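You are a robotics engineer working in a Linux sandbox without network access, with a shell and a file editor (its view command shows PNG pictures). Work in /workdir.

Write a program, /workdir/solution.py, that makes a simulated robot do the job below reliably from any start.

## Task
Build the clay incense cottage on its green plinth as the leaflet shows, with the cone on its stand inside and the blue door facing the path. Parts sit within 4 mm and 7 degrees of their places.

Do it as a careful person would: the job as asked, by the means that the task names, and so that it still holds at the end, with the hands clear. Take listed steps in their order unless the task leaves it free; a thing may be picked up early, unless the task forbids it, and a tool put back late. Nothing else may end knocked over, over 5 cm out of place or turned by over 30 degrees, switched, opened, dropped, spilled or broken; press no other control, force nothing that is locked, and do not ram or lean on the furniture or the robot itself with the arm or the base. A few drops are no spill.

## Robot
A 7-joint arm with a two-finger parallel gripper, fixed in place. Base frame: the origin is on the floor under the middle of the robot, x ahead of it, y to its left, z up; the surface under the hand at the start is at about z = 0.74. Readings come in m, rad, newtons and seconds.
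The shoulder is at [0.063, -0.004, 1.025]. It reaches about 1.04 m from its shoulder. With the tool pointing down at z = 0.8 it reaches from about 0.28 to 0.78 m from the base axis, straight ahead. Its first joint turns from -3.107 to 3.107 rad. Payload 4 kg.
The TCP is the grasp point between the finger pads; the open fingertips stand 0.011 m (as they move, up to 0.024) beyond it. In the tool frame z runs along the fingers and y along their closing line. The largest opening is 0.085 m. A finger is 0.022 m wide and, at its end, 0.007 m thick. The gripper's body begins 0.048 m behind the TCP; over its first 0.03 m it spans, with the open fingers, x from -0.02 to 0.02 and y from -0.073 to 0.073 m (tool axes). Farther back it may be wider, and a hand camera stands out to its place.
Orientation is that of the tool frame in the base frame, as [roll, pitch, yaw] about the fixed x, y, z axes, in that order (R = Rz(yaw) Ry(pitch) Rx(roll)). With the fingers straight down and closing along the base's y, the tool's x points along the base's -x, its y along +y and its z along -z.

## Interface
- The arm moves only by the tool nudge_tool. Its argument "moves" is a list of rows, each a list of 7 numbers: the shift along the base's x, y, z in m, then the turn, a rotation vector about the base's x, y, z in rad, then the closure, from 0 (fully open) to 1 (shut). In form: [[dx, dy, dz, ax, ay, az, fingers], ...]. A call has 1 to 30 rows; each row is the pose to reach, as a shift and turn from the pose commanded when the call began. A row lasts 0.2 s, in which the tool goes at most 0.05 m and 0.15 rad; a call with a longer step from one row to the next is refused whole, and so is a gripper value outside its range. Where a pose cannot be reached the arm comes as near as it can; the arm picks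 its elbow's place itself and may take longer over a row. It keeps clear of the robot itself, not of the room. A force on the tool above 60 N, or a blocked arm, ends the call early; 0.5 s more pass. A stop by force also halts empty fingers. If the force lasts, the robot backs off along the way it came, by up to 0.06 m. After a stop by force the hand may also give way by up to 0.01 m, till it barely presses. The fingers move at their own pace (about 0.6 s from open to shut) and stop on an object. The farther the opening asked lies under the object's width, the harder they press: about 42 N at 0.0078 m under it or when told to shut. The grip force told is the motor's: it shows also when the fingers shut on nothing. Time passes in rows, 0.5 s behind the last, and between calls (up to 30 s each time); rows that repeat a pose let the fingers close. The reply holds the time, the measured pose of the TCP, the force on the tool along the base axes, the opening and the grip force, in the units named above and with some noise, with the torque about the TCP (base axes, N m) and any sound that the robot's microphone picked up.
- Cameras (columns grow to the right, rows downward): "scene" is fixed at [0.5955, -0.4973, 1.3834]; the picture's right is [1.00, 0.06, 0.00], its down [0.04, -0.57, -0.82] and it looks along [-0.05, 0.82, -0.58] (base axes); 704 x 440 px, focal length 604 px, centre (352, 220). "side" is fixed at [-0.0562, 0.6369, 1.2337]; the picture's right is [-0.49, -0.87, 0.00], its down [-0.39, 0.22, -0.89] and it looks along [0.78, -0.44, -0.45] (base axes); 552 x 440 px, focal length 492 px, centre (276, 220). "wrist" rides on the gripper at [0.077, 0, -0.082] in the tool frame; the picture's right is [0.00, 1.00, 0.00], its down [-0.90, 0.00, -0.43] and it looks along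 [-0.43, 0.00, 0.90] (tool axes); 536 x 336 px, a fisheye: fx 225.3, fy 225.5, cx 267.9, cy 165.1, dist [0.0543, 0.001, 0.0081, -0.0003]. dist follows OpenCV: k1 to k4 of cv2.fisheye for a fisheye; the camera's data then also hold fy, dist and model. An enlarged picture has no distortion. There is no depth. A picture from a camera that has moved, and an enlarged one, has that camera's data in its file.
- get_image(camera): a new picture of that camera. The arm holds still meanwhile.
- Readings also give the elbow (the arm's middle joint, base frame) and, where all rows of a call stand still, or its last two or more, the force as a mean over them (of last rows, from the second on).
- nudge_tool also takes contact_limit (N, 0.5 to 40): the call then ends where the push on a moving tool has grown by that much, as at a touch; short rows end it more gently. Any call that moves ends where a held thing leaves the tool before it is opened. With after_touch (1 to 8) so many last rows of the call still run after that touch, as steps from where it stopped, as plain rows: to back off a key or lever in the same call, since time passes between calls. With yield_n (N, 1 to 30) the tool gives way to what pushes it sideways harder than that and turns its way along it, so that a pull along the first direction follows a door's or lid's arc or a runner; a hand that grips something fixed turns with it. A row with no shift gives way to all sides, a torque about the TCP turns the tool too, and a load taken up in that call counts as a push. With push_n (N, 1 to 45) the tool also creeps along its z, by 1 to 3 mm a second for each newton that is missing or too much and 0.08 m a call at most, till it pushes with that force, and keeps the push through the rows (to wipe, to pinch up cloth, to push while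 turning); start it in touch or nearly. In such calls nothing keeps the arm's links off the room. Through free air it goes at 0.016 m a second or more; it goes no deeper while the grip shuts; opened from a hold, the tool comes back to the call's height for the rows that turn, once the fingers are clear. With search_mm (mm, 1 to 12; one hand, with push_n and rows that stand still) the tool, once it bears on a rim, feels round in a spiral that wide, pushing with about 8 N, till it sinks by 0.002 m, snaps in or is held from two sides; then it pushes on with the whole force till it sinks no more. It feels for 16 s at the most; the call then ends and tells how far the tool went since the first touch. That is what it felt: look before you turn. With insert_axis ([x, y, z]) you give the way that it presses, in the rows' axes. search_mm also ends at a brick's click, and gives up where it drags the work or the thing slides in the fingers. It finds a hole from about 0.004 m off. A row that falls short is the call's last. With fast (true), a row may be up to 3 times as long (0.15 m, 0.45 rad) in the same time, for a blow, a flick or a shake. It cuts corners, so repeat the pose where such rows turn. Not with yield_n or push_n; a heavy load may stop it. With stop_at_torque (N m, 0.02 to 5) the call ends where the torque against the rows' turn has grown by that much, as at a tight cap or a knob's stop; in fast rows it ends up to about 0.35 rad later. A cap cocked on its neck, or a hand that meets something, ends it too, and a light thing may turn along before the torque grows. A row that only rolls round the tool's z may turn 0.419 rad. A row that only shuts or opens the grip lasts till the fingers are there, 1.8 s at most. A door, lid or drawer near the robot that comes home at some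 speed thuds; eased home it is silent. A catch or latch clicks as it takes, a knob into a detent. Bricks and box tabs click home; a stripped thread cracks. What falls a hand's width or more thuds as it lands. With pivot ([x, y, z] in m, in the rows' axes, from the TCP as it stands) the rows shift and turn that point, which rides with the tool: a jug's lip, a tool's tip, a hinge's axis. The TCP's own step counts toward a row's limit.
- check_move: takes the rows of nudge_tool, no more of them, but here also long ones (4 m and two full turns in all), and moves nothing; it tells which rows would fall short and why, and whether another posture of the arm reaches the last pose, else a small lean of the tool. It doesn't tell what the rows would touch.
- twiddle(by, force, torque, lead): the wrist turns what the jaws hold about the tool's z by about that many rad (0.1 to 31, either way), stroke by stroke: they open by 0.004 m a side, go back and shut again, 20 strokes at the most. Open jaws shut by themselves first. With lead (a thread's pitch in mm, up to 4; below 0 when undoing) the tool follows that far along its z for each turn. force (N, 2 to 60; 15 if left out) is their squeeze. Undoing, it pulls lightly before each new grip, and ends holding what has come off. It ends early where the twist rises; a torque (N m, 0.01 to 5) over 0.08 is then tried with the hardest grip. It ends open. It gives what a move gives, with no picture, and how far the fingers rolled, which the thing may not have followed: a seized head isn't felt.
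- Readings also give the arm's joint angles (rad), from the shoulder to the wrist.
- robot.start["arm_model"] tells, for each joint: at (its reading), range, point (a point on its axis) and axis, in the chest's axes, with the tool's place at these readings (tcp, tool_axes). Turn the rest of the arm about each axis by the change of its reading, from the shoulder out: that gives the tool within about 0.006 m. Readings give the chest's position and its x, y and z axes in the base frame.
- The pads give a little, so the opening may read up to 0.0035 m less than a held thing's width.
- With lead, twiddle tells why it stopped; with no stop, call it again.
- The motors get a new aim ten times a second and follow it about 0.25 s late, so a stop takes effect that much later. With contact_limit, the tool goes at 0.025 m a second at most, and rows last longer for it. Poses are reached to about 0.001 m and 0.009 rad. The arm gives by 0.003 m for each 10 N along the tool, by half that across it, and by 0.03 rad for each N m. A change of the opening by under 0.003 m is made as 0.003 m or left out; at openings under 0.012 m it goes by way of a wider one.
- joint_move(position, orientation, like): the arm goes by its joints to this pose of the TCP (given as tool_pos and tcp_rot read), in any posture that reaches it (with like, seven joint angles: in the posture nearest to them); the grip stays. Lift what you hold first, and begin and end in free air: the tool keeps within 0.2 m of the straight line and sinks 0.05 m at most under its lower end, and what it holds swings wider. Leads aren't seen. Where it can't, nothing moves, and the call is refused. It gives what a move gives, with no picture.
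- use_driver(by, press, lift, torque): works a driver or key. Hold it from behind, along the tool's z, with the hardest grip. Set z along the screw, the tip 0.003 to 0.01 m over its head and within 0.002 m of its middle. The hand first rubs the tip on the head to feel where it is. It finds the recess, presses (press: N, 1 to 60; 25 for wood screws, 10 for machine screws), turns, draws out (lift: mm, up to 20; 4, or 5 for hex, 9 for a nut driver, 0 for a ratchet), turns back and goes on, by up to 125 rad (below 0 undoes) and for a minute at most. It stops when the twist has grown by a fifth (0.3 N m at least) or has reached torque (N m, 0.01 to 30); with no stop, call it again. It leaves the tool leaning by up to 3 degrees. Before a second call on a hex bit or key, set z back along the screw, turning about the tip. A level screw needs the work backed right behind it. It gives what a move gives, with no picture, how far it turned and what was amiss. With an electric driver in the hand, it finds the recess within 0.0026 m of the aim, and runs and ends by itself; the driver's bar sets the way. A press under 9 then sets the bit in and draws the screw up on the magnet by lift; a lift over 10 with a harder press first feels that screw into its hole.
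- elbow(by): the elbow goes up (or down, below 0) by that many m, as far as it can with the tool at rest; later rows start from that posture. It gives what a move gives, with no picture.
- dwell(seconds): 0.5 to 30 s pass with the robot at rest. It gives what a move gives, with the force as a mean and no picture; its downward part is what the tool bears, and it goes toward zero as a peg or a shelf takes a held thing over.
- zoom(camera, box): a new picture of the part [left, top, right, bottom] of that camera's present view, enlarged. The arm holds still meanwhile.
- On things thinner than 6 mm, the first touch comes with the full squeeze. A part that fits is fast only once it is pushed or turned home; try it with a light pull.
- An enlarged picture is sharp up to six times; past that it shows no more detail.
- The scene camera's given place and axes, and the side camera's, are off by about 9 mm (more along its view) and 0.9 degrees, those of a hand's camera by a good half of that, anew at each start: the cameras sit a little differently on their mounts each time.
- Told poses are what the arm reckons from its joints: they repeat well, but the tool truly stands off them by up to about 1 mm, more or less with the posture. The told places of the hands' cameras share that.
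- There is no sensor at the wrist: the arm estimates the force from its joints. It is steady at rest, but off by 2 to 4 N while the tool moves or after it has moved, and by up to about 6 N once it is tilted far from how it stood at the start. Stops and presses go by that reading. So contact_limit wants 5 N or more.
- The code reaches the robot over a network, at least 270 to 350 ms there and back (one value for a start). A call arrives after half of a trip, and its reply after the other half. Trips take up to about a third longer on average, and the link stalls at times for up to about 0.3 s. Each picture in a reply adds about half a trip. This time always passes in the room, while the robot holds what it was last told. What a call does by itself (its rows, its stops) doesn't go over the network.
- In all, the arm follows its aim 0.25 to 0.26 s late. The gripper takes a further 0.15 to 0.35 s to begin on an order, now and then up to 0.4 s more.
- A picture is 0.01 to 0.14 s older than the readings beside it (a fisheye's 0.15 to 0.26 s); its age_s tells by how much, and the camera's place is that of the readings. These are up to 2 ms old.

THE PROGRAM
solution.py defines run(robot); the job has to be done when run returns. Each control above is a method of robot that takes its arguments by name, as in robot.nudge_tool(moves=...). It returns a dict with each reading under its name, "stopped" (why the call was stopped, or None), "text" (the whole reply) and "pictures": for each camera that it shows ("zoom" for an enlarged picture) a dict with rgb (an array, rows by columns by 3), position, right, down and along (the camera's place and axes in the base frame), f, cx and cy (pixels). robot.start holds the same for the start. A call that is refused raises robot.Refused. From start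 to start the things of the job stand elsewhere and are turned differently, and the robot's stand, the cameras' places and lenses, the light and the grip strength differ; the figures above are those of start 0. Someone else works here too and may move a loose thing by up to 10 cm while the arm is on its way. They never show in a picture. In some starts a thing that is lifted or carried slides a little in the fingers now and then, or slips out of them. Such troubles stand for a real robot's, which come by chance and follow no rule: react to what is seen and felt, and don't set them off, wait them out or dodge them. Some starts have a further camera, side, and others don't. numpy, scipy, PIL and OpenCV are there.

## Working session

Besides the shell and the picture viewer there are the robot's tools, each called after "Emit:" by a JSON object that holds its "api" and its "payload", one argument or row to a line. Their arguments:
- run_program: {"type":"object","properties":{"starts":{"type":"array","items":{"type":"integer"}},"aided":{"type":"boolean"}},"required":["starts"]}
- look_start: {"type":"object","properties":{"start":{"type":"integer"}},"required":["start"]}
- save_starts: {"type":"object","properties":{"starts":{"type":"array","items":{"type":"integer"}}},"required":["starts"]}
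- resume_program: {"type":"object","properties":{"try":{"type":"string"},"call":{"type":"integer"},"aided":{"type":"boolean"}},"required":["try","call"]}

Start 0 reads:
clock: 0.0
tool_pos: [0.4201, 0.3034, 1.0732]
tcp_rot: [-3.14, 0.0, -3.142]
wrist_force: [0.0, 0.0, 0.0]
wrist_torque: [0.0, 0.0, 0.0]
opening: 0.0851
grip_force: 0.0
joint angles: [0.682, 0.387, -0.023, 1.286, 0.009, 1.471, 2.436]
elbow: [0.1859, 0.0959, 1.4148]
chest position: [-0.0001, 0.0001, 1.0249]
chest axes: [[1.0, 0.0, 0.0], [0.0, 1.0, 0.0], [0.0, 0.0, 1.0]]
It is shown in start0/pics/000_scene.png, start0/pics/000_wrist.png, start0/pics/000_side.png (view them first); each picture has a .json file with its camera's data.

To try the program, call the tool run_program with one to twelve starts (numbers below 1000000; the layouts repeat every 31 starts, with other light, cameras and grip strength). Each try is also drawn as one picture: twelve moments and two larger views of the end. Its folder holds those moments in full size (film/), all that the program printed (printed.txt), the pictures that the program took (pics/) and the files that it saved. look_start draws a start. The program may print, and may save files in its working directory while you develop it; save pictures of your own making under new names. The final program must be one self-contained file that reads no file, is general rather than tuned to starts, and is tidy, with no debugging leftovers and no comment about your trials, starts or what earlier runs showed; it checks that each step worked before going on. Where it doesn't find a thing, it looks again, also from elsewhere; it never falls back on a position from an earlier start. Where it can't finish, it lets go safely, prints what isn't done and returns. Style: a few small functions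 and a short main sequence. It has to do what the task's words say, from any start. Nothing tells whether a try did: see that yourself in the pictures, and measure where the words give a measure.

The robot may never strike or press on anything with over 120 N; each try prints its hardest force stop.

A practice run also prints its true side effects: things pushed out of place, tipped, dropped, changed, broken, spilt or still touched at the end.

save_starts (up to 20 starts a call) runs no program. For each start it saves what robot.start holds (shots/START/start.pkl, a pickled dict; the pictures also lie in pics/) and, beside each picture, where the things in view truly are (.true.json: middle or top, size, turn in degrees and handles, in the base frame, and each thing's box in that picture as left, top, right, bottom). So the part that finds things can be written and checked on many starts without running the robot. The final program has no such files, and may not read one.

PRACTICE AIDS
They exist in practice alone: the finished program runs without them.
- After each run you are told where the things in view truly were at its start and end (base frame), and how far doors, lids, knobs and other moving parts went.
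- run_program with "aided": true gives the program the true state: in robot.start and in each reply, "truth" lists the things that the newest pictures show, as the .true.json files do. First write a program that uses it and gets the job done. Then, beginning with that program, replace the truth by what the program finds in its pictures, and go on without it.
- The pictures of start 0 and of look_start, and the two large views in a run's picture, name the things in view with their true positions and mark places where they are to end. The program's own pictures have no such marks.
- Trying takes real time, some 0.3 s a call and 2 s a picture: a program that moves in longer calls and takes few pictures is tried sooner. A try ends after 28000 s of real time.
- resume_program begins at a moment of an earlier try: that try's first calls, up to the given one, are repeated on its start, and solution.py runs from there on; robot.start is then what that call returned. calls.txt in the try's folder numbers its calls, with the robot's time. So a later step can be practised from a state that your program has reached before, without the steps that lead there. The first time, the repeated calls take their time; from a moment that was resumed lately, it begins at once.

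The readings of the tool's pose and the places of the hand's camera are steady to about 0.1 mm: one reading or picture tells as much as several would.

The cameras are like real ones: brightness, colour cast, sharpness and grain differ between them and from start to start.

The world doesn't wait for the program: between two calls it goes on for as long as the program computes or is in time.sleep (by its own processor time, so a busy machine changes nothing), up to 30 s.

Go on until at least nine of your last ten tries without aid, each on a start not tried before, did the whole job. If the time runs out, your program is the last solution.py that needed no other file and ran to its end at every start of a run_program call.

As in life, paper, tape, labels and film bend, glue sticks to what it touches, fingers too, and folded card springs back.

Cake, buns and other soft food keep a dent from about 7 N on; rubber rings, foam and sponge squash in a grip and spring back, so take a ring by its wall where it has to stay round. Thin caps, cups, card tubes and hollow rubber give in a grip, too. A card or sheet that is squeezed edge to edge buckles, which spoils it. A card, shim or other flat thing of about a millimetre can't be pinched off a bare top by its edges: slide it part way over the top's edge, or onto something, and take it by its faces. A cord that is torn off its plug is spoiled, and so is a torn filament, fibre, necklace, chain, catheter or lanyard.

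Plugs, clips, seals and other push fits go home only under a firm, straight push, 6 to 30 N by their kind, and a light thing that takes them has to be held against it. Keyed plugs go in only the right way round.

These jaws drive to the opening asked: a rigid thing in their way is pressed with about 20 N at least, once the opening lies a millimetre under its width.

```bash
cd /workdir; ls -laR . | head -50; cat start0/pics/*.json; nproc; python3 -c "import cv2, scipy, numpy; print(cv2.__version__, scipy.__version__, numpy.__version__)"
```

```text
.:
total 16
drwxr-xr-x  4 agent agent 4096 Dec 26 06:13 .
drwxr-xr-x 22 root  root  4096 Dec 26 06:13 ..
drwxr-xr-x  2 agent agent 4096 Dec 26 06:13 pics
drwxr-xr-x  3 agent agent 4096 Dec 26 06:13 start0

./pics:
total 8
drwxr-xr-x 2 agent agent 4096 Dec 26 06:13 .
drwxr-xr-x 4 agent agent 4096 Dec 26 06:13 ..

./start0:
total 12
drwxr-xr-x 3 agent agent 4096 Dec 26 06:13 .
drwxr-xr-x 4 agent agent 4096 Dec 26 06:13 ..
drwxr-xr-x 2 agent agent 4096 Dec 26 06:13 pics

./start0/pics:
total 1264
drwxr-xr-x 2 agent agent   4096 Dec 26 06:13 .
drwxr-xr-x 3 agent agent   4096 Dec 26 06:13 ..
-rw-r--r-- 1 agent agent    196 Jan  1  1970 000_scene.json
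-rw-r--r-- 1 agent agent 590310 Jan  1  1970 000_scene.png
-rw-r--r-- 1 agent agent    200 Jan  1  1970 000_side.json
-rw-r--r-- 1 agent agent 391704 Jan  1  1970 000_side.png
-rw-r--r-- 1 agent agent    268 Jan  1  1970 000_wrist.json
-rw-r--r-- 1 agent agent 283944 Jan  1  1970 000_wrist.png
{"position": [0.5955, -0.4973, 1.3834], "right": [0.9981, 0.0609, 0.0], "down": [0.035, -0.5742, -0.818], "along": [-0.0498, 0.8165, -0.5752], "f": 604.4, "cx": 352.0, "cy": 220.0, "age_s": 0.134}{"position": [-0.0562, 0.6369, 1.2337], "right": [-0.4933, -0.8699, 0.0], "down": [-0.3926, 0.2227, -0.8923], "along": [0.7762, -0.4402, -0.4514], "f": 491.9, "cx": 276.0, "cy": 220.0, "age_s": 0.119}{"position": [0.344, 0.3036, 1.1542], "right": [-0.0006, 1.0, 0.0008], "down": [0.9036, 0.0002, 0.4283], "along": [0.4283, 0.001, -0.9036], "f": 225.3, "cx": 267.9, "cy": 165.1, "fy": 225.5, "dist": [0.0543, 0.001, 0.0081, -0.0003], "model": "fisheye", "age_s": 0.215}2
4.12.0 1.16.1 2.3.5
```

View /workdir/start0/pics/000_scene.png

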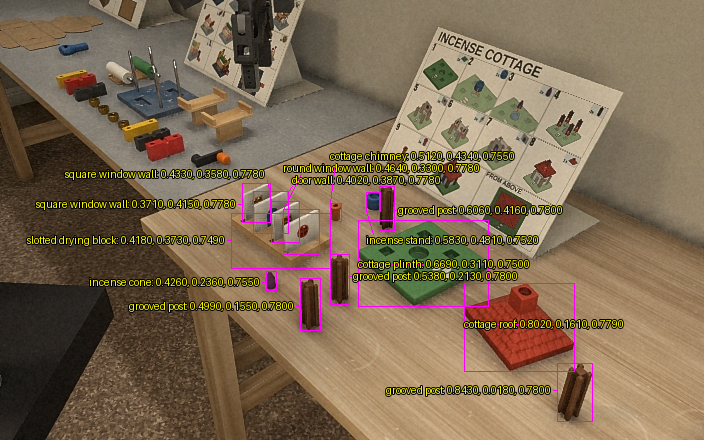

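View /workdir/start0/pics/000_wrist.png

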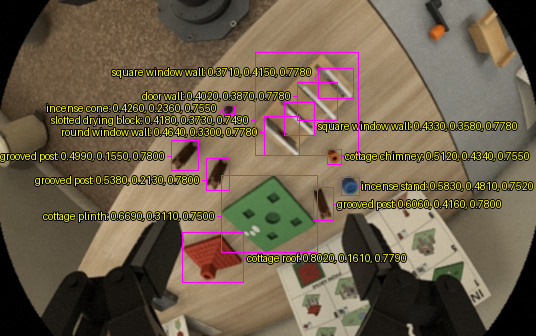

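View /workdir/start0/pics/000_side.png

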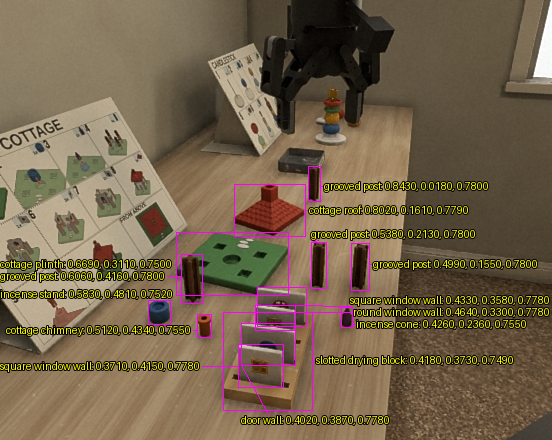

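Emit:
{"api": "save_starts", "payload": {
  "starts": [0,1,2,3,4,5,6,7,8,9,10,11,12,13,14,15,16,17,18,19]
}}

```text
shots/0: start.pkl, pics/000_scene.true.json, pics/000_wrist.true.json, pics/000_side.true.json
shots/1: start.pkl, pics/000_scene.true.json, pics/000_wrist.true.json, pics/000_side.true.json
shots/2: start.pkl, pics/000_scene.true.json, pics/000_wrist.true.json, pics/000_side.true.json
shots/3: start.pkl, pics/000_scene.true.json, pics/000_wrist.true.json, pics/000_side.true.json
shots/4: start.pkl, pics/000_scene.true.json, pics/000_wrist.true.json, pics/000_side.true.json
shots/5: start.pkl, pics/000_scene.true.json, pics/000_wrist.true.json, pics/000_side.true.json
shots/6: start.pkl, pics/000_scene.true.json, pics/000_wrist.true.json, pics/000_side.true.json
shots/7: start.pkl, pics/000_scene.true.json, pics/000_wrist.true.json, pics/000_side.true.json
shots/8: start.pkl, pics/000_scene.true.json, pics/000_wrist.true.json, pics/000_side.true.json
shots/9: start.pkl, pics/000_scene.true.json, pics/000_wrist.true.json, pics/000_side.true.json
shots/10: start.pkl, pics/000_scene.true.json, pics/000_wrist.true.json, pics/000_side.true.json
shots/11: start.pkl, pics/000_scene.true.json, pics/000_wrist.true.json, pics/000_side.true.json
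shots/12: start.pkl, pics/000_scene.true.json, pics/000_wrist.true.json, pics/000_side.true.json
shots/13: start.pkl, pics/000_scene.true.json, pics/000_wrist.true.json, pics/000_side.true.json
shots/14: start.pkl, pics/000_scene.true.json, pics/000_wrist.true.json, pics/000_side.true.json
shots/15: start.pkl, pics/000_scene.true.json, pics/000_wrist.true.json, pics/000_side.true.json
shots/16: start.pkl, pics/000_scene.true.json, pics/000_wrist.true.json, pics/000_side.true.json
shots/17: start.pkl, pics/000_scene.true.json, pics/000_wrist.true.json, pics/000_side.true.json
shots/18: start.pkl, pics/000_scene.true.json, pics/000_wrist.true.json, pics/000_side.true.json
shots/19: start.pkl, pics/000_scene.true.json, pics/000_wrist.true.json, pics/000_side.true.json
```

```bash
cd /workdir; cat > solution.py <<'E'
import numpy as np, cv2
def run(robot):
    print({k:v for k,v in robot.start.items() if k!='pictures'})
    for box in ([385,20,630,250],[410,40,520,130],[500,60,620,160],[385,100,500,190],[470,130,600,240],[225,175,345,275],[350,215,495,310],[460,275,580,375],[290,245,360,335],[320,180,410,240]):
        r=robot.zoom(camera='scene',box=box)
        print(r['text'], {k:(v.shape if k=='rgb' else v) for k,v in r['pictures']['zoom'].items()})
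E
```

```text
(no output)
```

Emit:
{"api": "run_program", "payload": {
  "starts": [0],
  "aided": true
}}

```text
start 0: the program ran to its end; ended at 4 s after 10 calls; force stops 0; side effects: none; picture: runs/002_start0/film.png
truly, at the start (base frame, m): cottage plinth middle [0.669, 0.311, 0.75], turned 38.0 degrees; grooved post middle [0.843, 0.018, 0.78], turned -61.0 degrees; grooved post middle [0.538, 0.213, 0.78], turned 139.0 degrees; grooved post middle [0.606, 0.416, 0.78], turned -159.0 degrees; grooved post middle [0.499, 0.155, 0.78], turned -56.0 degrees; square window wall middle [0.371, 0.415, 0.778], turned 48.0 degrees; door wall middle [0.402, 0.387, 0.778], turned 48.0 degrees; square window wall middle [0.433, 0.358, 0.778], turned 48.0 degrees; round window wall middle [0.464, 0.33, 0.778], turned 48.0 degrees; incense stand middle [0.583, 0.481, 0.752], turned -56.0 degrees; incense cone middle [0.426, 0.236, 0.755], turned -88.0 degrees; cottage roof middle [0.802, 0.161, 0.779], turned -64.0 degrees; cottage chimney middle [0.512, 0.434, 0.755], turned -65.0 degrees; slotted drying block middle [0.418, 0.373, 0.749], turned -42.0 degrees
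truly, at the end (base frame, m): cottage plinth middle [0.669, 0.311, 0.75], turned 38.0 degrees; grooved post middle [0.843, 0.018, 0.78], turned -61.0 degrees; grooved post middle [0.538, 0.213, 0.78], turned 139.0 degrees; grooved post middle [0.606, 0.416, 0.78], turned -159.0 degrees; grooved post middle [0.499, 0.155, 0.78], turned -56.0 degrees; square window wall middle [0.371, 0.415, 0.778], turned 48.0 degrees; door wall middle [0.402, 0.387, 0.778], turned 48.0 degrees; square window wall middle [0.433, 0.358, 0.778], turned 48.0 degrees; round window wall middle [0.464, 0.33, 0.778], turned 48.0 degrees; incense stand middle [0.583, 0.481, 0.752], turned -56.0 degrees; incense cone middle [0.426, 0.236, 0.755], turned -88.0 degrees; cottage roof middle [0.802, 0.161, 0.779], turned -64.0 degrees; cottage chimney middle [0.512, 0.434, 0.755], turned -65.0 degrees; slotted drying block middle [0.418, 0.373, 0.749], turned -42.0 degrees
 2955.1, 'cx': -200.4, 'cy': 880.0, 'age_s': 0.121, 'rgb': (440, 704, 3)}
4.40 times; it has an f, cx and cy of its own {'position': array([ 0.5955, -0.4973,  1.3834]), 'right': array([0.9981, 0.0609, 0.    ]), 'down': array([ 0.035 , -0.5742, -0.818 ]), 'along': array([-0.0498,  0.8165, -0.5752]), 'f': 2659.6, 'cx': -563.2, 'cy': 704.0, 'age_s': 0.118, 'rgb': (440, 704, 3)}
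4.89 times; it has an f, cx and cy of its own {'position': array([ 0.5955, -0.4973,  1.3834]), 'right': array([0.9981, 0.0609, 0.    ]), 'down': array([ 0.035 , -0.5742, -0.818 ]), 'along': array([-0.0498,  0.8165, -0.5752]), 'f': 2955.1, 'cx': -90.4, 'cy': 586.7, 'age_s': 0.125, 'rgb': (440, 704, 3)}
4.00 times; it has an f, cx and cy of its own {'position': array([ 0.5955, -0.4973,  1.3834]), 'right': array([0.9981, 0.0609, 0.    ]), 'down': array([ 0.035 , -0.5742, -0.818 ]), 'along': array([-0.0498,  0.8165, -0.5752]), 'f': 2417.8, 'cx': -380.0, 'cy': 360.0, 'age_s': 0.122, 'rgb': (440, 704, 3)}
4.40 times; it has an f, cx and cy of its own {'position': array([ 0.5955, -0.4973,  1.3834]), 'right': array([0.9981, 0.0609, 0.    ]), 'down': array([ 0.035 , -0.5742, -0.818 ]), 'along': array([-0.0498,  0.8165, -0.5752]), 'f': 2659.6, 'cx': 646.8, 'cy': 198.0, 'age_s': 0.119, 'rgb': (440, 704, 3)}
4.63 times; it has an f, cx and cy of its own {'position': array([ 0.5955, -0.4973,  1.3834]), 'right': array([0.9981, 0.0609, 0.    ]), 'down': array([ 0.035 , -0.5742, -0.818 ]), 'along': array([-0.0498,  0.8165, -0.5752]), 'f': 2799.5, 'cx': 25.5, 'cy': 23.2, 'age_s': 0.113, 'rgb': (440, 704, 3)}
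4.40 times; it has an f, cx and cy of its own {'position': array([ 0.5955, -0.4973,  1.3834]), 'right': array([0.9981, 0.0609, 0.    ]), 'down': array([ 0.035 , -0.5742, -0.818 ]), 'along': array([-0.0498,  0.8165, -0.5752]), 'f': 2659.6, 'cx': -387.2, 'cy': -242.0, 'age_s': 0.11, 'rgb': (440, 704, 3)}
4.89 times; it has an f, cx and cy of its own {'position': array([ 0.5955, -0.4973,  1.3834]), 'right': array([0.9981, 0.0609, 0.    ]), 'down': array([ 0.035 , -0.5742, -0.818 ]), 'along': array([-0.0498,  0.8165, -0.5752]), 'f': 2955.1, 'cx': 484.0, 'cy': -122.2, 'age_s': 0.117, 'rgb': (440, 704, 3)}
7.33 times; it has an f, cx and cy of its own {'position': array([ 0.5955, -0.4973,  1.3834]), 'right': array([0.9981, 0.0609, 0.    ]), 'down': array([ 0.035 , -0.5742, -0.818 ]), 'along': array([-0.0498,  0.8165, -0.5752]), 'f': 4432.6, 'cx': 256.7, 'cy': 293.3, 'age_s': 0.124, 'rgb': (440, 704, 3)}
```

```bash
cd /workdir; ls -R runs | head -60; head -c 5000 runs/002_start0/printed.txt; echo; cat shots/0/pics/000_scene.true.json; ls shots/*/pics | head -30
```

```text
runs:
002_start0

runs/002_start0:
calls.txt
film
film.png
pics
printed.txt
solution.py

runs/002_start0/film:
00_0s.png
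01_0s.png
02_0s.png
03_0s.png
04_0s.png
05_0s.png
06_4s.png
07_4s.png
08_4s.png
09_4s.png
10_4s.png
11_4s.png

runs/002_start0/pics:
000_scene.json
000_scene.png
000_side.json
000_side.png
000_wrist.json
000_wrist.png
001_zoom.json
001_zoom.png
002_zoom.json
002_zoom.png
003_zoom.json
003_zoom.png
004_zoom.json
004_zoom.png
005_zoom.json
005_zoom.png
006_zoom.json
006_zoom.png
007_zoom.json
007_zoom.png
008_zoom.json
008_zoom.png
009_zoom.json
009_zoom.png
010_zoom.json
010_zoom.png
{'stopped': None, 'text': 'clock: 0.0\ntool_pos: [0.4201, 0.3034, 1.0732]\ntcp_rot: [-3.14, 0.0, -3.142]\nwrist_force: [0.0, 0.0, 0.0]\nwrist_torque: [0.0, 0.0, 0.0]\nopening: 0.0851\ngrip_force: 0.0\njoint angles: [0.682, 0.387, -0.023, 1.286, 0.009, 1.471, 2.436]\nelbow: [0.1859, 0.0959, 1.4148]\nchest position: [-0.0001, 0.0001, 1.0249]\nchest axes: [[1.0, 0.0, 0.0], [0.0, 1.0, 0.0], [0.0, 0.0, 1.0]]', 'clock': 0.0, 'tool_pos': [0.4201, 0.3034, 1.0732], 'tcp_rot': [-3.14, 0.0, -3.142], 'wrist_force': [0.0, 0.0, 0.0], 'wrist_torque': [0.0, 0.0, 0.0], 'opening': 0.0851, 'grip_force': 0.0, 'joint angles': [0.682, 0.387, -0.023, 1.286, 0.009, 1.471, 2.436], 'elbow': [0.1859, 0.0959, 1.4148], 'chest position': [-0.0001, 0.0001, 1.0249], 'chest axes': [[1.0, 0.0, 0.0], [0.0, 1.0, 0.0], [0.0, 0.0, 1.0]], 'truth': [{'name': 'cottage plinth', 'centre': [0.669, 0.311, 0.75], 'size': [0.16, 0.15, 0.02], 'yaw': 38.0, 'tilt': 0, 'foot_top_z': [0.74, 0.76]}, {'name': 'grooved post', 'centre': [0.843, 0.018, 0.78], 'size': [0.02, 0.02, 0.08], 'yaw': -61.0, 'tilt': 0, 'foot_top_z': [0.74, 0.82]}, {'name': 'grooved post', 'centre': [0.538, 0.213, 0.78], 'size': [0.02, 0.02, 0.08], 'yaw': 139.0, 'tilt': 0, 'foot_top_z': [0.74, 0.82]}, {'name': 'grooved post', 'centre': [0.606, 0.416, 0.78], 'size': [0.02, 0.02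, 0.08], 'yaw': -159.0, 'tilt': 0, 'foot_top_z': [0.74, 0.82]}, {'name': 'grooved post', 'centre': [0.499, 0.155, 0.78], 'size': [0.02, 0.02, 0.08], 'yaw': -56.0, 'tilt': 0, 'foot_top_z': [0.74, 0.82]}, {'name': 'square window wall', 'centre': [0.371, 0.415, 0.778], 'size': [0.056, 0.006, 0.066], 'yaw': 48.0, 'tilt': 0, 'foot_top_z': [0.745, 0.811]}, {'name': 'door wall', 'centre': [0.402, 0.387, 0.778], 'size': [0.072, 0.006, 0.066], 'yaw': 48.0, 'tilt': 0, 'foot_top_z': [0.745, 0.811]}, {'name': 'square window wall', 'centre': [0.433, 0.358, 0.778], 'size': [0.056, 0.006, 0.066], 'yaw': 48.0, 'tilt': 0, 'foot_top_z': [0.745, 0.811]}, {'name': 'round window wall', 'centre': [0.464, 0.33, 0.778], 'size': [0.072, 0.006, 0.066], 'yaw': 48.0, 'tilt': 0, 'foot_top_z': [0.745, 0.811]}, {'name': 'incense stand', 'centre': [0.583, 0.481, 0.752], 'size': [0.032, 0.032, 0.025], 'yaw': -56.0, 'tilt': 0, 'foot_top_z': [0.74, 0.765]}, {'name': 'incense cone', 'centre': [0.426, 0.236, 0.755], 'size': [0.016, 0.016, 0.031], 'yaw': -88.0, 'tilt': 0, 'foot_top_z': [0.74, 0.771]}, {'name': 'cottage roof', 'centre': [0.802, 0.161, 0.779], 'size': [0.122, 0.106, 0.078], 'yaw': -64.0, 'tilt': 0, 'foot_top_z': [0.74, 0.818]}, {'name': 'cottage chimney', 'centre': [0.512, 0.434, 0.755], 'size': [0.02, 0.019, 0.03], 'yaw': -65.0, 'tilt': 0, 'foot_top_z': [0.74, 0.77]}, {'name': 'slotted drying block', 'centre': [0.418, 0.373, 0.749], 'size': [0.17, 0.088, 0.018], 'yaw': -42.0, 'tilt': 0, 'foot_top_z': [0.74, 0.758]}], 'arm_model': {'at': [0.68277, 0.38676, -0.02339, 1.28561, 0.00908, 1.47044, 2.43631], 'range': [[-3.05433, 3.05433], [-2.19911, 2.19911], [-3.05433, 3.05433], [0.03491, 2.53073], [-3.05433, 3.05433], [-2.04204, 2.04204], [-3.05433, 3.05433]], 'point': [[0.06, 0.0, -0.1284], [0.0634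, -0.0042, 0.0], [0.129, 0.041, 0.1948], [0.1864, 0.0959, 0.3897], [0.3402, 0.2351, 0.3687], [0.4203, 0.3036, 0.3579], [0.4201, 0.3036, 0.1905]], 'axis': [[0.0, 0.0, 1.0], [-0.6309, 0.7758, 0.0], [-0.2927, -0.238, -0.9261], [-0.6475, 0.762, 0.0088], [-0.7575, -0.6449, 0.1013], [-0.6482, 0.7615, -0.0003], [0.0007, 0.001, 1.0]], 'slides': [False, False, False, False, False, False, False], 'tcp': [0.42, 0.3034, 0.0484], 'tool_axes': [[-1.0, 0.0001, 0.0007], [0.0001, 1.0, -0.001], [-0.0007, -0.001, -1.0]]}}
1.91 times; it has an f, cx and cy of its own {'position': array([ 0.5955, -0.4973,  1.3834]), 'right': array([0.9981, 0.0609, 0.    ]), 'down': array([ 0.035 , -0.5742, -0.818 ]), 'along': array([-0.0498,  0.8165, -0.5752]), 'f': 1156.3, 'cx': 54.5, 'cy': 382.6, 'age_s': 0.114, 'rgb': (440, 704, 3)}
4.89 times; it has an f, cx and cy of its own {'position': array([ 0.5955, -0.4973,  1.3834]), 'right': array([0.9981, 0.0609, 0.    ]), 'down': array([ 0.035 , -0.5742, -0.818 ]), 'along': array([-0.0498,  0.8165, -0.5752]), 'f': 2955.1, 'cx': -200.4, 'cy': 880.0, 'age_s': 0.121, 'rgb': (440, 704, 3)}
4.40 times; it has an f, cx and cy of its own {'position': array([ 0.5955, -0.4973,  1.3834]), 'right': array([0.9981, 0.0609, 0.    ]), 'down': array([ 0.035 , -0.5742, -0.818 ]), 'along': array([-0.0498,  0.8165, -0.5752]), 'f': 2659.6, 'cx': -563.2, 'cy': 704.0, 'age_s': 0.118, 'rgb': (440, 704, 3)}
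4.89 times; it has an f, cx and cy of its own {'position': array([ 0.5955, -0.4973,  1.3834]), 'right': array([0.9981, 0.0609, 0.    ]), 'down': array([ 0.035 , -0.5742, -0.818 ]), 'along': array([-0.0498,  0.8165, -0.5752]), 'f': 2955.1, 'cx': -90.4, 'cy': 586.7, 'age_s': 0.125, 'rgb': (440, 704, 3)}
4.00 times; it has an f, cx and cy of its own {'position': array([ 0.5955, -0.4973,  1.3834]), 'right': array([0.9981, 0.0609, 0.    ]), 'down': array([ 0.035 
{"time_s": 0.0, "things": [{"name": "cottage plinth", "centre": [0.669, 0.311, 0.75], "size": [0.16, 0.15, 0.02], "yaw": 38.0, "tilt": 0, "foot_top_z": [0.74, 0.76], "box": [358, 220, 488, 306]}, {"name": "grooved post", "centre": [0.843, 0.018, 0.78], "size": [0.02, 0.02, 0.08], "yaw": -61.0, "tilt": 0, "foot_top_z": [0.74, 0.82], "box": [557, 363, 592, 421]}, {"name": "grooved post", "centre": [0.538, 0.213, 0.78], "size": [0.02, 0.02, 0.08], "yaw": 139.0, "tilt": 0, "foot_top_z": [0.74, 0.82], "box": [330, 254, 349, 304]}, {"name": "grooved post", "centre": [0.606, 0.416, 0.78], "size": [0.02, 0.02, 0.08], "yaw": -159.0, "tilt": 0, "foot_top_z": [0.74, 0.82], "box": [379, 186, 394, 230]}, {"name": "grooved post", "centre": [0.499, 0.155, 0.78], "size": [0.02, 0.02, 0.08], "yaw": -56.0, "tilt": 0, "foot_top_z": [0.74, 0.82], "box": [300, 278, 320, 330]}, {"name": "square window wall", "centre": [0.371, 0.415, 0.778], "size": [0.056, 0.006, 0.066], "yaw": 48.0, "tilt": 0, "foot_top_z": [0.745, 0.811], "box": [242, 183, 270, 222]}, {"name": "door wall", "centre": [0.402, 0.387, 0.778], "size": [0.072, 0.006, 0.066], "yaw": 48.0, "tilt": 0, "foot_top_z": [0.745, 0.811], "box": [253, 191, 288, 233]}, {"name": "square window wall", "centre": [0.433, 0.358, 0.778], "size": [0.056, 0.006, 0.066], "yaw": 48.0, "tilt": 0, "foot_top_z":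 [0.745, 0.811], "box": [271, 201, 299, 242]}, {"name": "round window wall", "centre": [0.464, 0.33, 0.778], "size": [0.072, 0.006, 0.066], "yaw": 48.0, "tilt": 0, "foot_top_z": [0.745, 0.811], "box": [283, 209, 319, 254]}, {"name": "incense stand", "centre": [0.583, 0.481, 0.752], "size": [0.032, 0.032, 0.025], "yaw": -56.0, "tilt": 0, "foot_top_z": [0.74, 0.765], "box": [366, 192, 380, 211]}, {"name": "incense cone", "centre": [0.426, 0.236, 0.755], "size": [0.016, 0.016, 0.031], "yaw": -88.0, "tilt": 0, "foot_top_z": [0.74, 0.771], "box": [266, 271, 276, 290]}, {"name": "cottage roof", "centre": [0.802, 0.161, 0.779], "size": [0.122, 0.106, 0.078], "yaw": -64.0, "tilt": 0, "foot_top_z": [0.74, 0.818], "box": [464, 283, 574, 371]}, {"name": "cottage chimney", "centre": [0.512, 0.434, 0.755], "size": [0.02, 0.019, 0.03], "yaw": -65.0, "tilt": 0, "foot_top_z": [0.74, 0.77], "box": [330, 203, 341, 221]}, {"name": "slotted drying block", "centre": [0.418, 0.373, 0.749], "size": [0.17, 0.088, 0.018], "yaw": -42.0, "tilt": 0, "foot_top_z": [0.74, 0.758], "box": [231, 213, 330, 268]}]}shots/0/pics:
000_scene.json
000_scene.png
000_scene.true.json
000_side.json
000_side.png
000_side.true.json
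000_wrist.json
000_wrist.png
000_wrist.true.json

shots/1/pics:
000_scene.json
000_scene.png
000_scene.true.json
000_side.json
000_side.png
000_side.true.json
000_wrist.json
000_wrist.png
000_wrist.true.json

shots/10/pics:
000_scene.json
000_scene.png
000_scene.true.json
000_side.json
000_side.png
000_side.true.json
000_wrist.json
```

```bash
cd /workdir; mkdir -p tools tmp; cat > tools/mont.py <<'E'
import sys, cv2, numpy as np
def mont(files, out, cols=2, scale=1.0, label=True):
    ims=[cv2.imread(f) if isinstance(f,str) else f for f in files]
    h=max(i.shape[0] for i in ims); w=max(i.shape[1] for i in ims)
    rows=(len(ims)+cols-1)//cols
    M=np.zeros((rows*h,cols*w,3),np.uint8)
    for k,i in enumerate(ims):
        i=i.copy()
        if label and isinstance(files[k],str): cv2.putText(i,files[k][-34:],(4,14),0,0.45,(0,255,255),1)
        M[k//cols*h:k//cols*h+i.shape[0],k%cols*w:k%cols*w+i.shape[1]]=i
    if scale!=1: M=cv2.resize(M,None,fx=scale,fy=scale,interpolation=cv2.INTER_AREA if scale<1 else cv2.INTER_CUBIC)
    cv2.imwrite(out,M)
if __name__=='__main__':
    mont(sys.argv[4:],sys.argv[1],int(sys.argv[2]),float(sys.argv[3]))
E
P=runs/002_start0/pics; python3 tools/mont.py tmp/a.png 2 1 $P/002_zoom.png $P/003_zoom.png $P/004_zoom.png $P/005_zoom.png;  python3 tools/mont.py tmp/b.png 2 1 $P/006_zoom.png $P/007_zoom.png $P/008_zoom.png $P/009_zoom.png $P/010_zoom.png $P/001_zoom.png
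```

```text
(no output)
```

View /workdir/tmp/a.png

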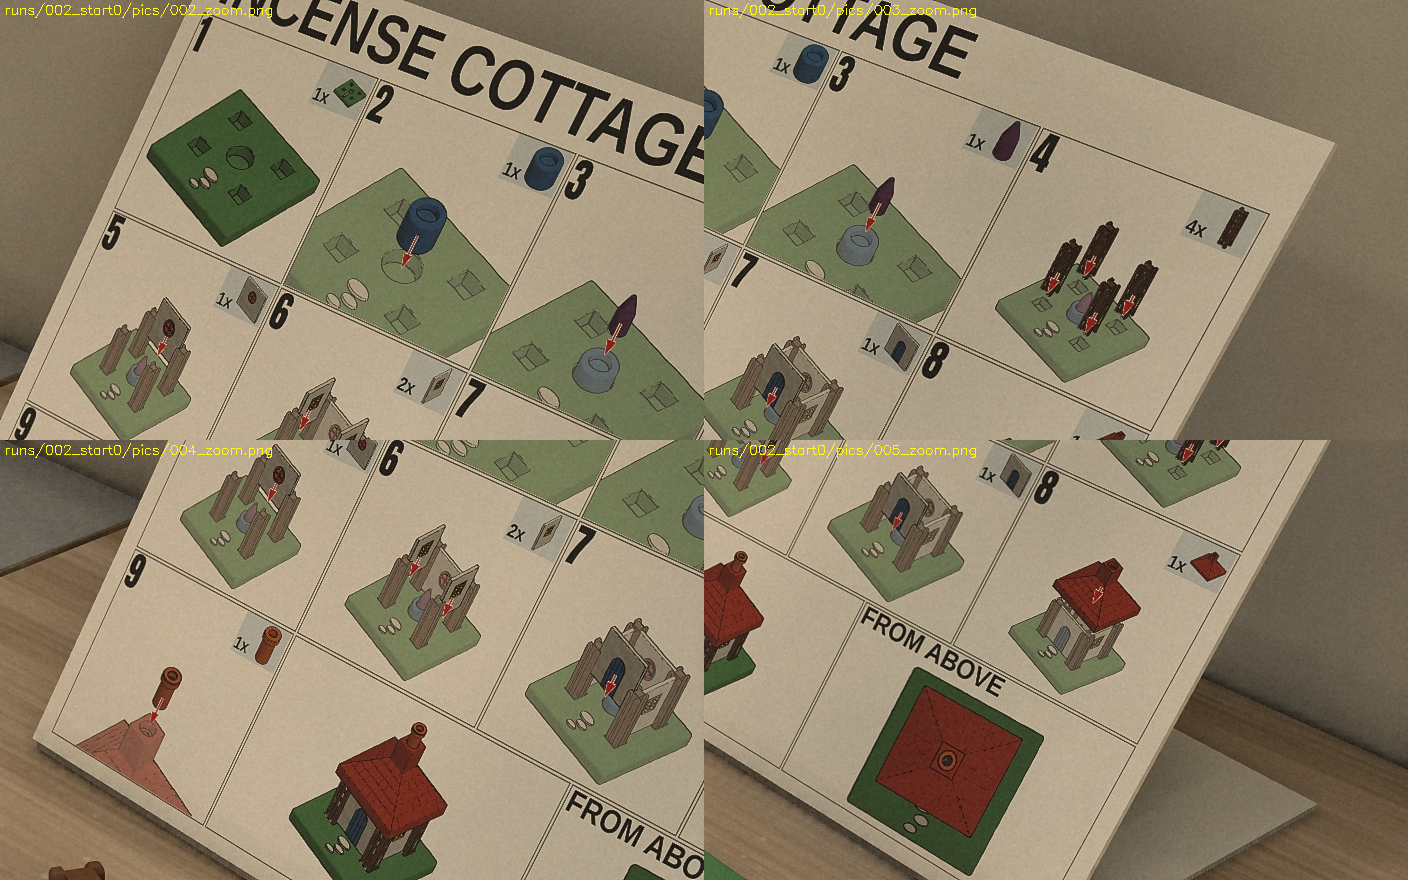

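View /workdir/tmp/b.png

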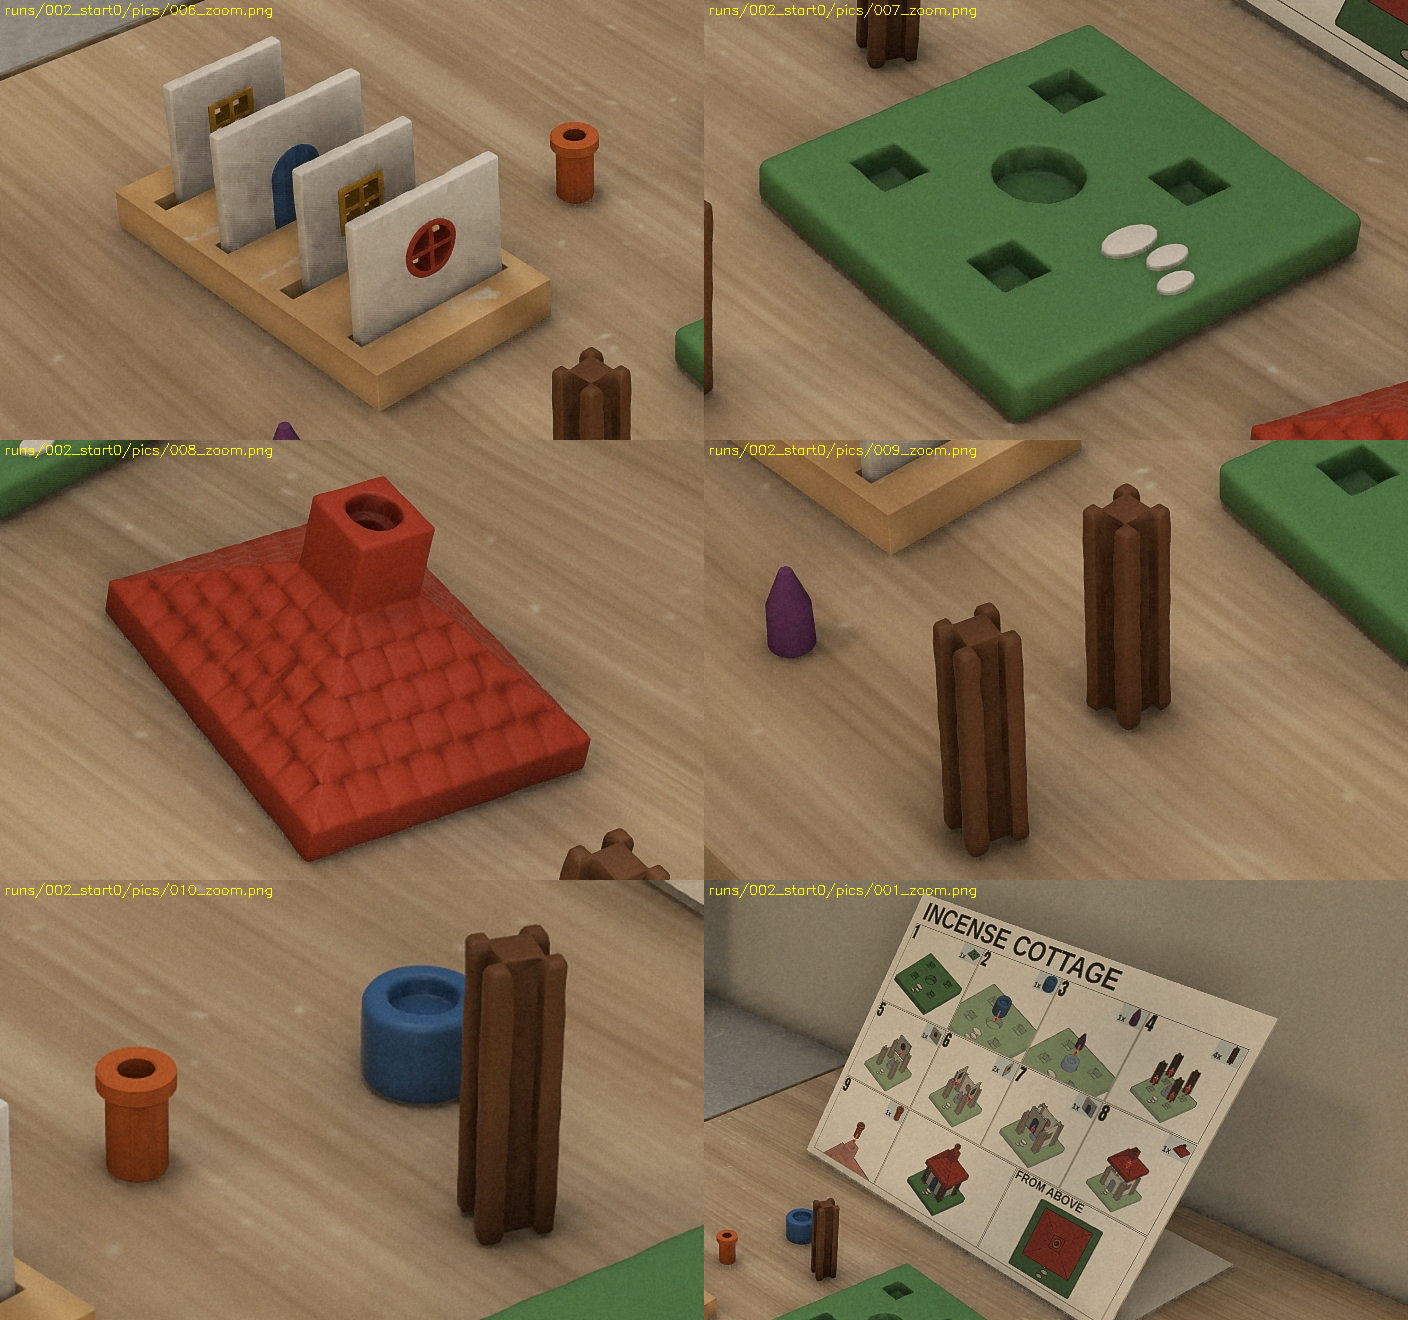

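Emit:
{"api": "save_starts", "payload": {
  "starts": [31,32,33,34,35,36,37,38,39,40,41,42,43,44,45,46,47,48,49,50]
}}

```text
shots/31: start.pkl, pics/000_scene.true.json, pics/000_wrist.true.json, pics/000_side.true.json
shots/32: start.pkl, pics/000_scene.true.json, pics/000_wrist.true.json, pics/000_side.true.json
shots/33: start.pkl, pics/000_scene.true.json, pics/000_wrist.true.json, pics/000_side.true.json
shots/34: start.pkl, pics/000_scene.true.json, pics/000_wrist.true.json, pics/000_side.true.json
shots/35: start.pkl, pics/000_scene.true.json, pics/000_wrist.true.json, pics/000_side.true.json
shots/36: start.pkl, pics/000_scene.true.json, pics/000_wrist.true.json, pics/000_side.true.json
shots/37: start.pkl, pics/000_scene.true.json, pics/000_wrist.true.json, pics/000_side.true.json
shots/38: start.pkl, pics/000_scene.true.json, pics/000_wrist.true.json, pics/000_side.true.json
shots/39: start.pkl, pics/000_scene.true.json, pics/000_wrist.true.json, pics/000_side.true.json
shots/40: start.pkl, pics/000_scene.true.json, pics/000_wrist.true.json, pics/000_side.true.json
shots/41: start.pkl, pics/000_scene.true.json, pics/000_wrist.true.json, pics/000_side.true.json
shots/42: start.pkl, pics/000_scene.true.json, pics/000_wrist.true.json, pics/000_side.true.json
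shots/43: start.pkl, pics/000_scene.true.json, pics/000_wrist.true.json, pics/000_side.true.json
shots/44: start.pkl, pics/000_scene.true.json, pics/000_wrist.true.json, pics/000_side.true.json
shots/45: start.pkl, pics/000_scene.true.json, pics/000_wrist.true.json, pics/000_side.true.json
shots/46: start.pkl, pics/000_scene.true.json, pics/000_wrist.true.json, pics/000_side.true.json
shots/47: start.pkl, pics/000_scene.true.json, pics/000_wrist.true.json, pics/000_side.true.json
shots/48: start.pkl, pics/000_scene.true.json, pics/000_wrist.true.json, pics/000_side.true.json
shots/49: start.pkl, pics/000_scene.true.json, pics/000_wrist.true.json, pics/000_side.true.json
shots/50: start.pkl, pics/000_scene.true.json, pics/000_wrist.true.json, pics/000_side.true.json
```

```bash
cd /workdir; python3 tools/mont.py tmp/a.png 3 0.9 $(for i in 0 1 2 3 4 5 6 7 8 9 10 11; do echo shots/$i/pics/000_scene.png; done); python3 tools/mont.py tmp/b.png 3 1 $(for i in 0 1 2 3 4 5 6 7 8 9 10 11; do echo shots/$i/pics/000_wrist.png; done)
python3 - <<'E'
import pickle, json, numpy as np
for s in range(20):
    d=pickle.load(open(f'shots/{s}/start.pkl','rb'))
    T={}
    for c in d['pictures']:
        t=json.load(open(f'shots/{s}/pics/000_{c}.true.json'))['things']
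        for x in t: T[(x['name'],tuple(x['centre']))]=x
    print(s,d['tool_pos'],d['tcp_rot'],d['chest position'],list(d['pictures']),len(T),d['pictures']['scene']['position'])
    if s<3:
      for k,x in T.items(): print('   ',x['name'],x['centre'],x['size'],x['yaw'])
E
```

```text
0 [0.4201, 0.3034, 1.0732] [-3.14, 0.0, -3.142] [-0.0001, 0.0001, 1.0249] ['scene', 'wrist', 'side'] 14 [ 0.5955 -0.4973  1.3834]
    cottage plinth [0.669, 0.311, 0.75] [0.16, 0.15, 0.02] 38.0
    grooved post [0.843, 0.018, 0.78] [0.02, 0.02, 0.08] -61.0
    grooved post [0.538, 0.213, 0.78] [0.02, 0.02, 0.08] 139.0
    grooved post [0.606, 0.416, 0.78] [0.02, 0.02, 0.08] -159.0
    grooved post [0.499, 0.155, 0.78] [0.02, 0.02, 0.08] -56.0
    square window wall [0.371, 0.415, 0.778] [0.056, 0.006, 0.066] 48.0
    door wall [0.402, 0.387, 0.778] [0.072, 0.006, 0.066] 48.0
    square window wall [0.433, 0.358, 0.778] [0.056, 0.006, 0.066] 48.0
    round window wall [0.464, 0.33, 0.778] [0.072, 0.006, 0.066] 48.0
    incense stand [0.583, 0.481, 0.752] [0.032, 0.032, 0.025] -56.0
    incense cone [0.426, 0.236, 0.755] [0.016, 0.016, 0.031] -88.0
    cottage roof [0.802, 0.161, 0.779] [0.122, 0.106, 0.078] -64.0
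    cottage chimney [0.512, 0.434, 0.755] [0.02, 0.019, 0.03] -65.0
    slotted drying block [0.418, 0.373, 0.749] [0.17, 0.088, 0.018] -42.0
1 [0.0778, 0.3682, 1.0857] [-3.142, -0.002, -3.14] [-0.0002, -0.0, 1.0248] ['scene', 'wrist', 'side'] 15 [ 0.4466 -0.5155  1.9325]
    cottage plinth [0.671, 0.245, 0.75] [0.16, 0.15, 0.02] -82.0
    grooved post [0.594, 0.111, 0.78] [0.02, 0.02, 0.08] 36.0
    grooved post [0.467, 0.275, 0.78] [0.02, 0.02, 0.08] 117.0
    grooved post [0.593, 0.476, 0.78] [0.02, 0.02, 0.08] -168.0
    grooved post [0.625, 0.008, 0.78] [0.02, 0.02, 0.08] 14.0
    square window wall [0.323, 0.465, 0.778] [0.056, 0.006, 0.066] 47.0
    door wall [0.354, 0.436, 0.778] [0.072, 0.006, 0.066] 47.0
    square window wall [0.384, 0.407, 0.778] [0.056, 0.006, 0.066] 47.0
    round window wall [0.415, 0.379, 0.778] [0.072, 0.006, 0.066] 47.0
    incense stand [0.342, 0.311, 0.752] [0.032, 0.032, 0.025] 160.0
    incense cone [0.488, 0.329, 0.755] [0.016, 0.016, 0.031] 136.0
    cottage roof [0.784, 0.057, 0.779] [0.122, 0.106, 0.078] -40.0
    cottage chimney [0.532, 0.307, 0.755] [0.02, 0.019, 0.03] 109.0
    spacer block [0.12, 0.658, 0.758] [0.02, 0.078, 0.037] -45.0
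    slotted drying block [0.369, 0.422, 0.749] [0.17, 0.088, 0.018] -43.0
2 [0.4641, 0.2107, 1.0058] [3.141, 0.002, 3.14] [-0.0001, -0.0002, 1.0249] ['scene', 'wrist', 'side'] 14 [-0.0774  0.3243  1.6042]
    cottage plinth [0.548, 0.36, 0.75] [0.16, 0.15, 0.02] 51.0
    grooved post [0.318, 0.227, 0.78] [0.02, 0.02, 0.08] -72.0
    grooved post [0.736, 0.292, 0.78] [0.02, 0.02, 0.08] -154.0
    grooved post [0.562, 0.193, 0.78] [0.02, 0.02, 0.08] -110.0
    grooved post [0.488, 0.102, 0.78] [0.02, 0.02, 0.08] -141.0
    square window wall [0.281, 0.419, 0.778] [0.056, 0.006, 0.066] 45.0
    door wall [0.31, 0.39, 0.778] [0.072, 0.006, 0.066] 45.0
    square window wall [0.34, 0.36, 0.778] [0.056, 0.006, 0.066] 45.0
    round window wall [0.37, 0.33, 0.778] [0.072, 0.006, 0.066] 45.0
    incense stand [0.222, 0.452, 0.752] [0.032, 0.032, 0.025] 39.0
    incense cone [0.36, 0.249, 0.755] [0.016, 0.016, 0.031] 17.0
    cottage roof [0.687, 0.137, 0.779] [0.122, 0.106, 0.078] -71.0
    cottage chimney [0.192, 0.346, 0.755] [0.02, 0.019, 0.03] 124.0
    slotted drying block [0.325, 0.375, 0.749] [0.17, 0.088, 0.018] -45.0
3 [0.2612, 0.4399, 0.9872] [-3.141, -0.002, 3.142] [-0.0001, 0.0001, 1.0247] ['scene', 'wrist', 'side'] 16 [ 0.972  -0.1931  1.5208]
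4 [0.4814, 0.2675, 0.9955] [-3.142, 0.001, -3.141] [-0.0, 0.0001, 1.0249] ['scene', 'wrist', 'side'] 14 [ 0.8698 -0.4662  1.4394]
5 [0.5254, -0.1396, 1.0029] [3.142, 0.0, -3.141] [0.0, -0.0, 1.0248] ['scene', 'wrist', 'side'] 13 [0.     0.3493 1.4688]
6 [0.5249, -0.1406, 1.0246] [3.141, 0.0, -3.142] [0.0002, 0.0, 1.0249] ['scene', 'wrist', 'side'] 13 [ 0.935  -0.3555  1.3351]
7 [0.3737, 0.249, 1.0758] [3.14, 0.002, -3.138] [0.0, -0.0002, 1.0251] ['scene', 'wrist', 'side'] 14 [ 0.6623 -0.3565  1.5173]
8 [0.4475, 0.105, 1.0713] [-3.141, -0.003, -3.14] [-0.0001, 0.0002, 1.0249] ['scene', 'wrist', 'side'] 14 [-0.4314  0.6199  1.5746]
9 [0.4925, 0.2298, 0.9838] [-3.142, 0.0, 3.141] [-0.0, 0.0001, 1.0248] ['scene', 'wrist', 'side'] 15 [ 0.952  -0.5451  1.4426]
10 [0.5433, 0.0106, 0.9877] [-3.141, 0.0, -3.142] [-0.0, -0.0001, 1.0247] ['scene', 'wrist', 'side'] 15 [ 0.9928 -0.5277  1.3794]
11 [0.4444, -0.3075, 0.9955] [-3.142, -0.002, -3.14] [0.0001, 0.0, 1.0247] ['scene', 'wrist', 'side'] 14 [0.122  0.4167 1.5665]
12 [0.4135, 0.1173, 1.0177] [-3.141, -0.002, -3.142] [-0.0001, -0.0001, 1.0248] ['scene', 'wrist', 'side'] 14 [-0.1398  0.495   1.461 ]
13 [0.414, -0.1999, 1.0736] [-3.141, 0.0, 3.141] [-0.0001, 0.0001, 1.0249] ['scene', 'wrist', 'side'] 13 [-0.0394  0.3116  1.4672]
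14 [0.3527, 0.2546, 0.9956] [-3.141, 0.0, 3.141] [-0.0001, 0.0001, 1.0248] ['scene', 'wrist', 'side'] 15 [ 0.7688 -0.3231  1.6336]
15 [0.4453, 0.2079, 1.0729] [-3.141, 0.002, 3.14] [0.0, 0.0, 1.0247] ['scene', 'wrist', 'side'] 14 [ 0.8941 -0.6424  1.7311]
16 [0.2395, 0.3927, 1.0408] [-3.141, 0.0, -3.141] [0.0001, 0.0001, 1.0246] ['scene', 'wrist', 'side'] 16 [ 1.1381 -0.6178  1.5313]
17 [0.527, -0.1322, 0.9807] [-3.141, -0.002, -3.14] [0.0, 0.0001, 1.0249] ['scene', 'wrist', 'side'] 13 [-0.0105  0.3139  1.5774]
18 [0.4599, -0.0006, 1.0406] [-3.141, 0.002, -3.141] [0.0001, 0.0, 1.0248] ['scene', 'wrist', 'side'] 13 [0.0353 0.4551 1.5523]
19 [0.1734, 0.4256, 1.024] [-3.141, 0.0, -3.141] [-0.0001, -0.0001, 1.0248] ['scene', 'wrist', 'side'] 16 [ 1.0787 -0.6676  1.5294]
```

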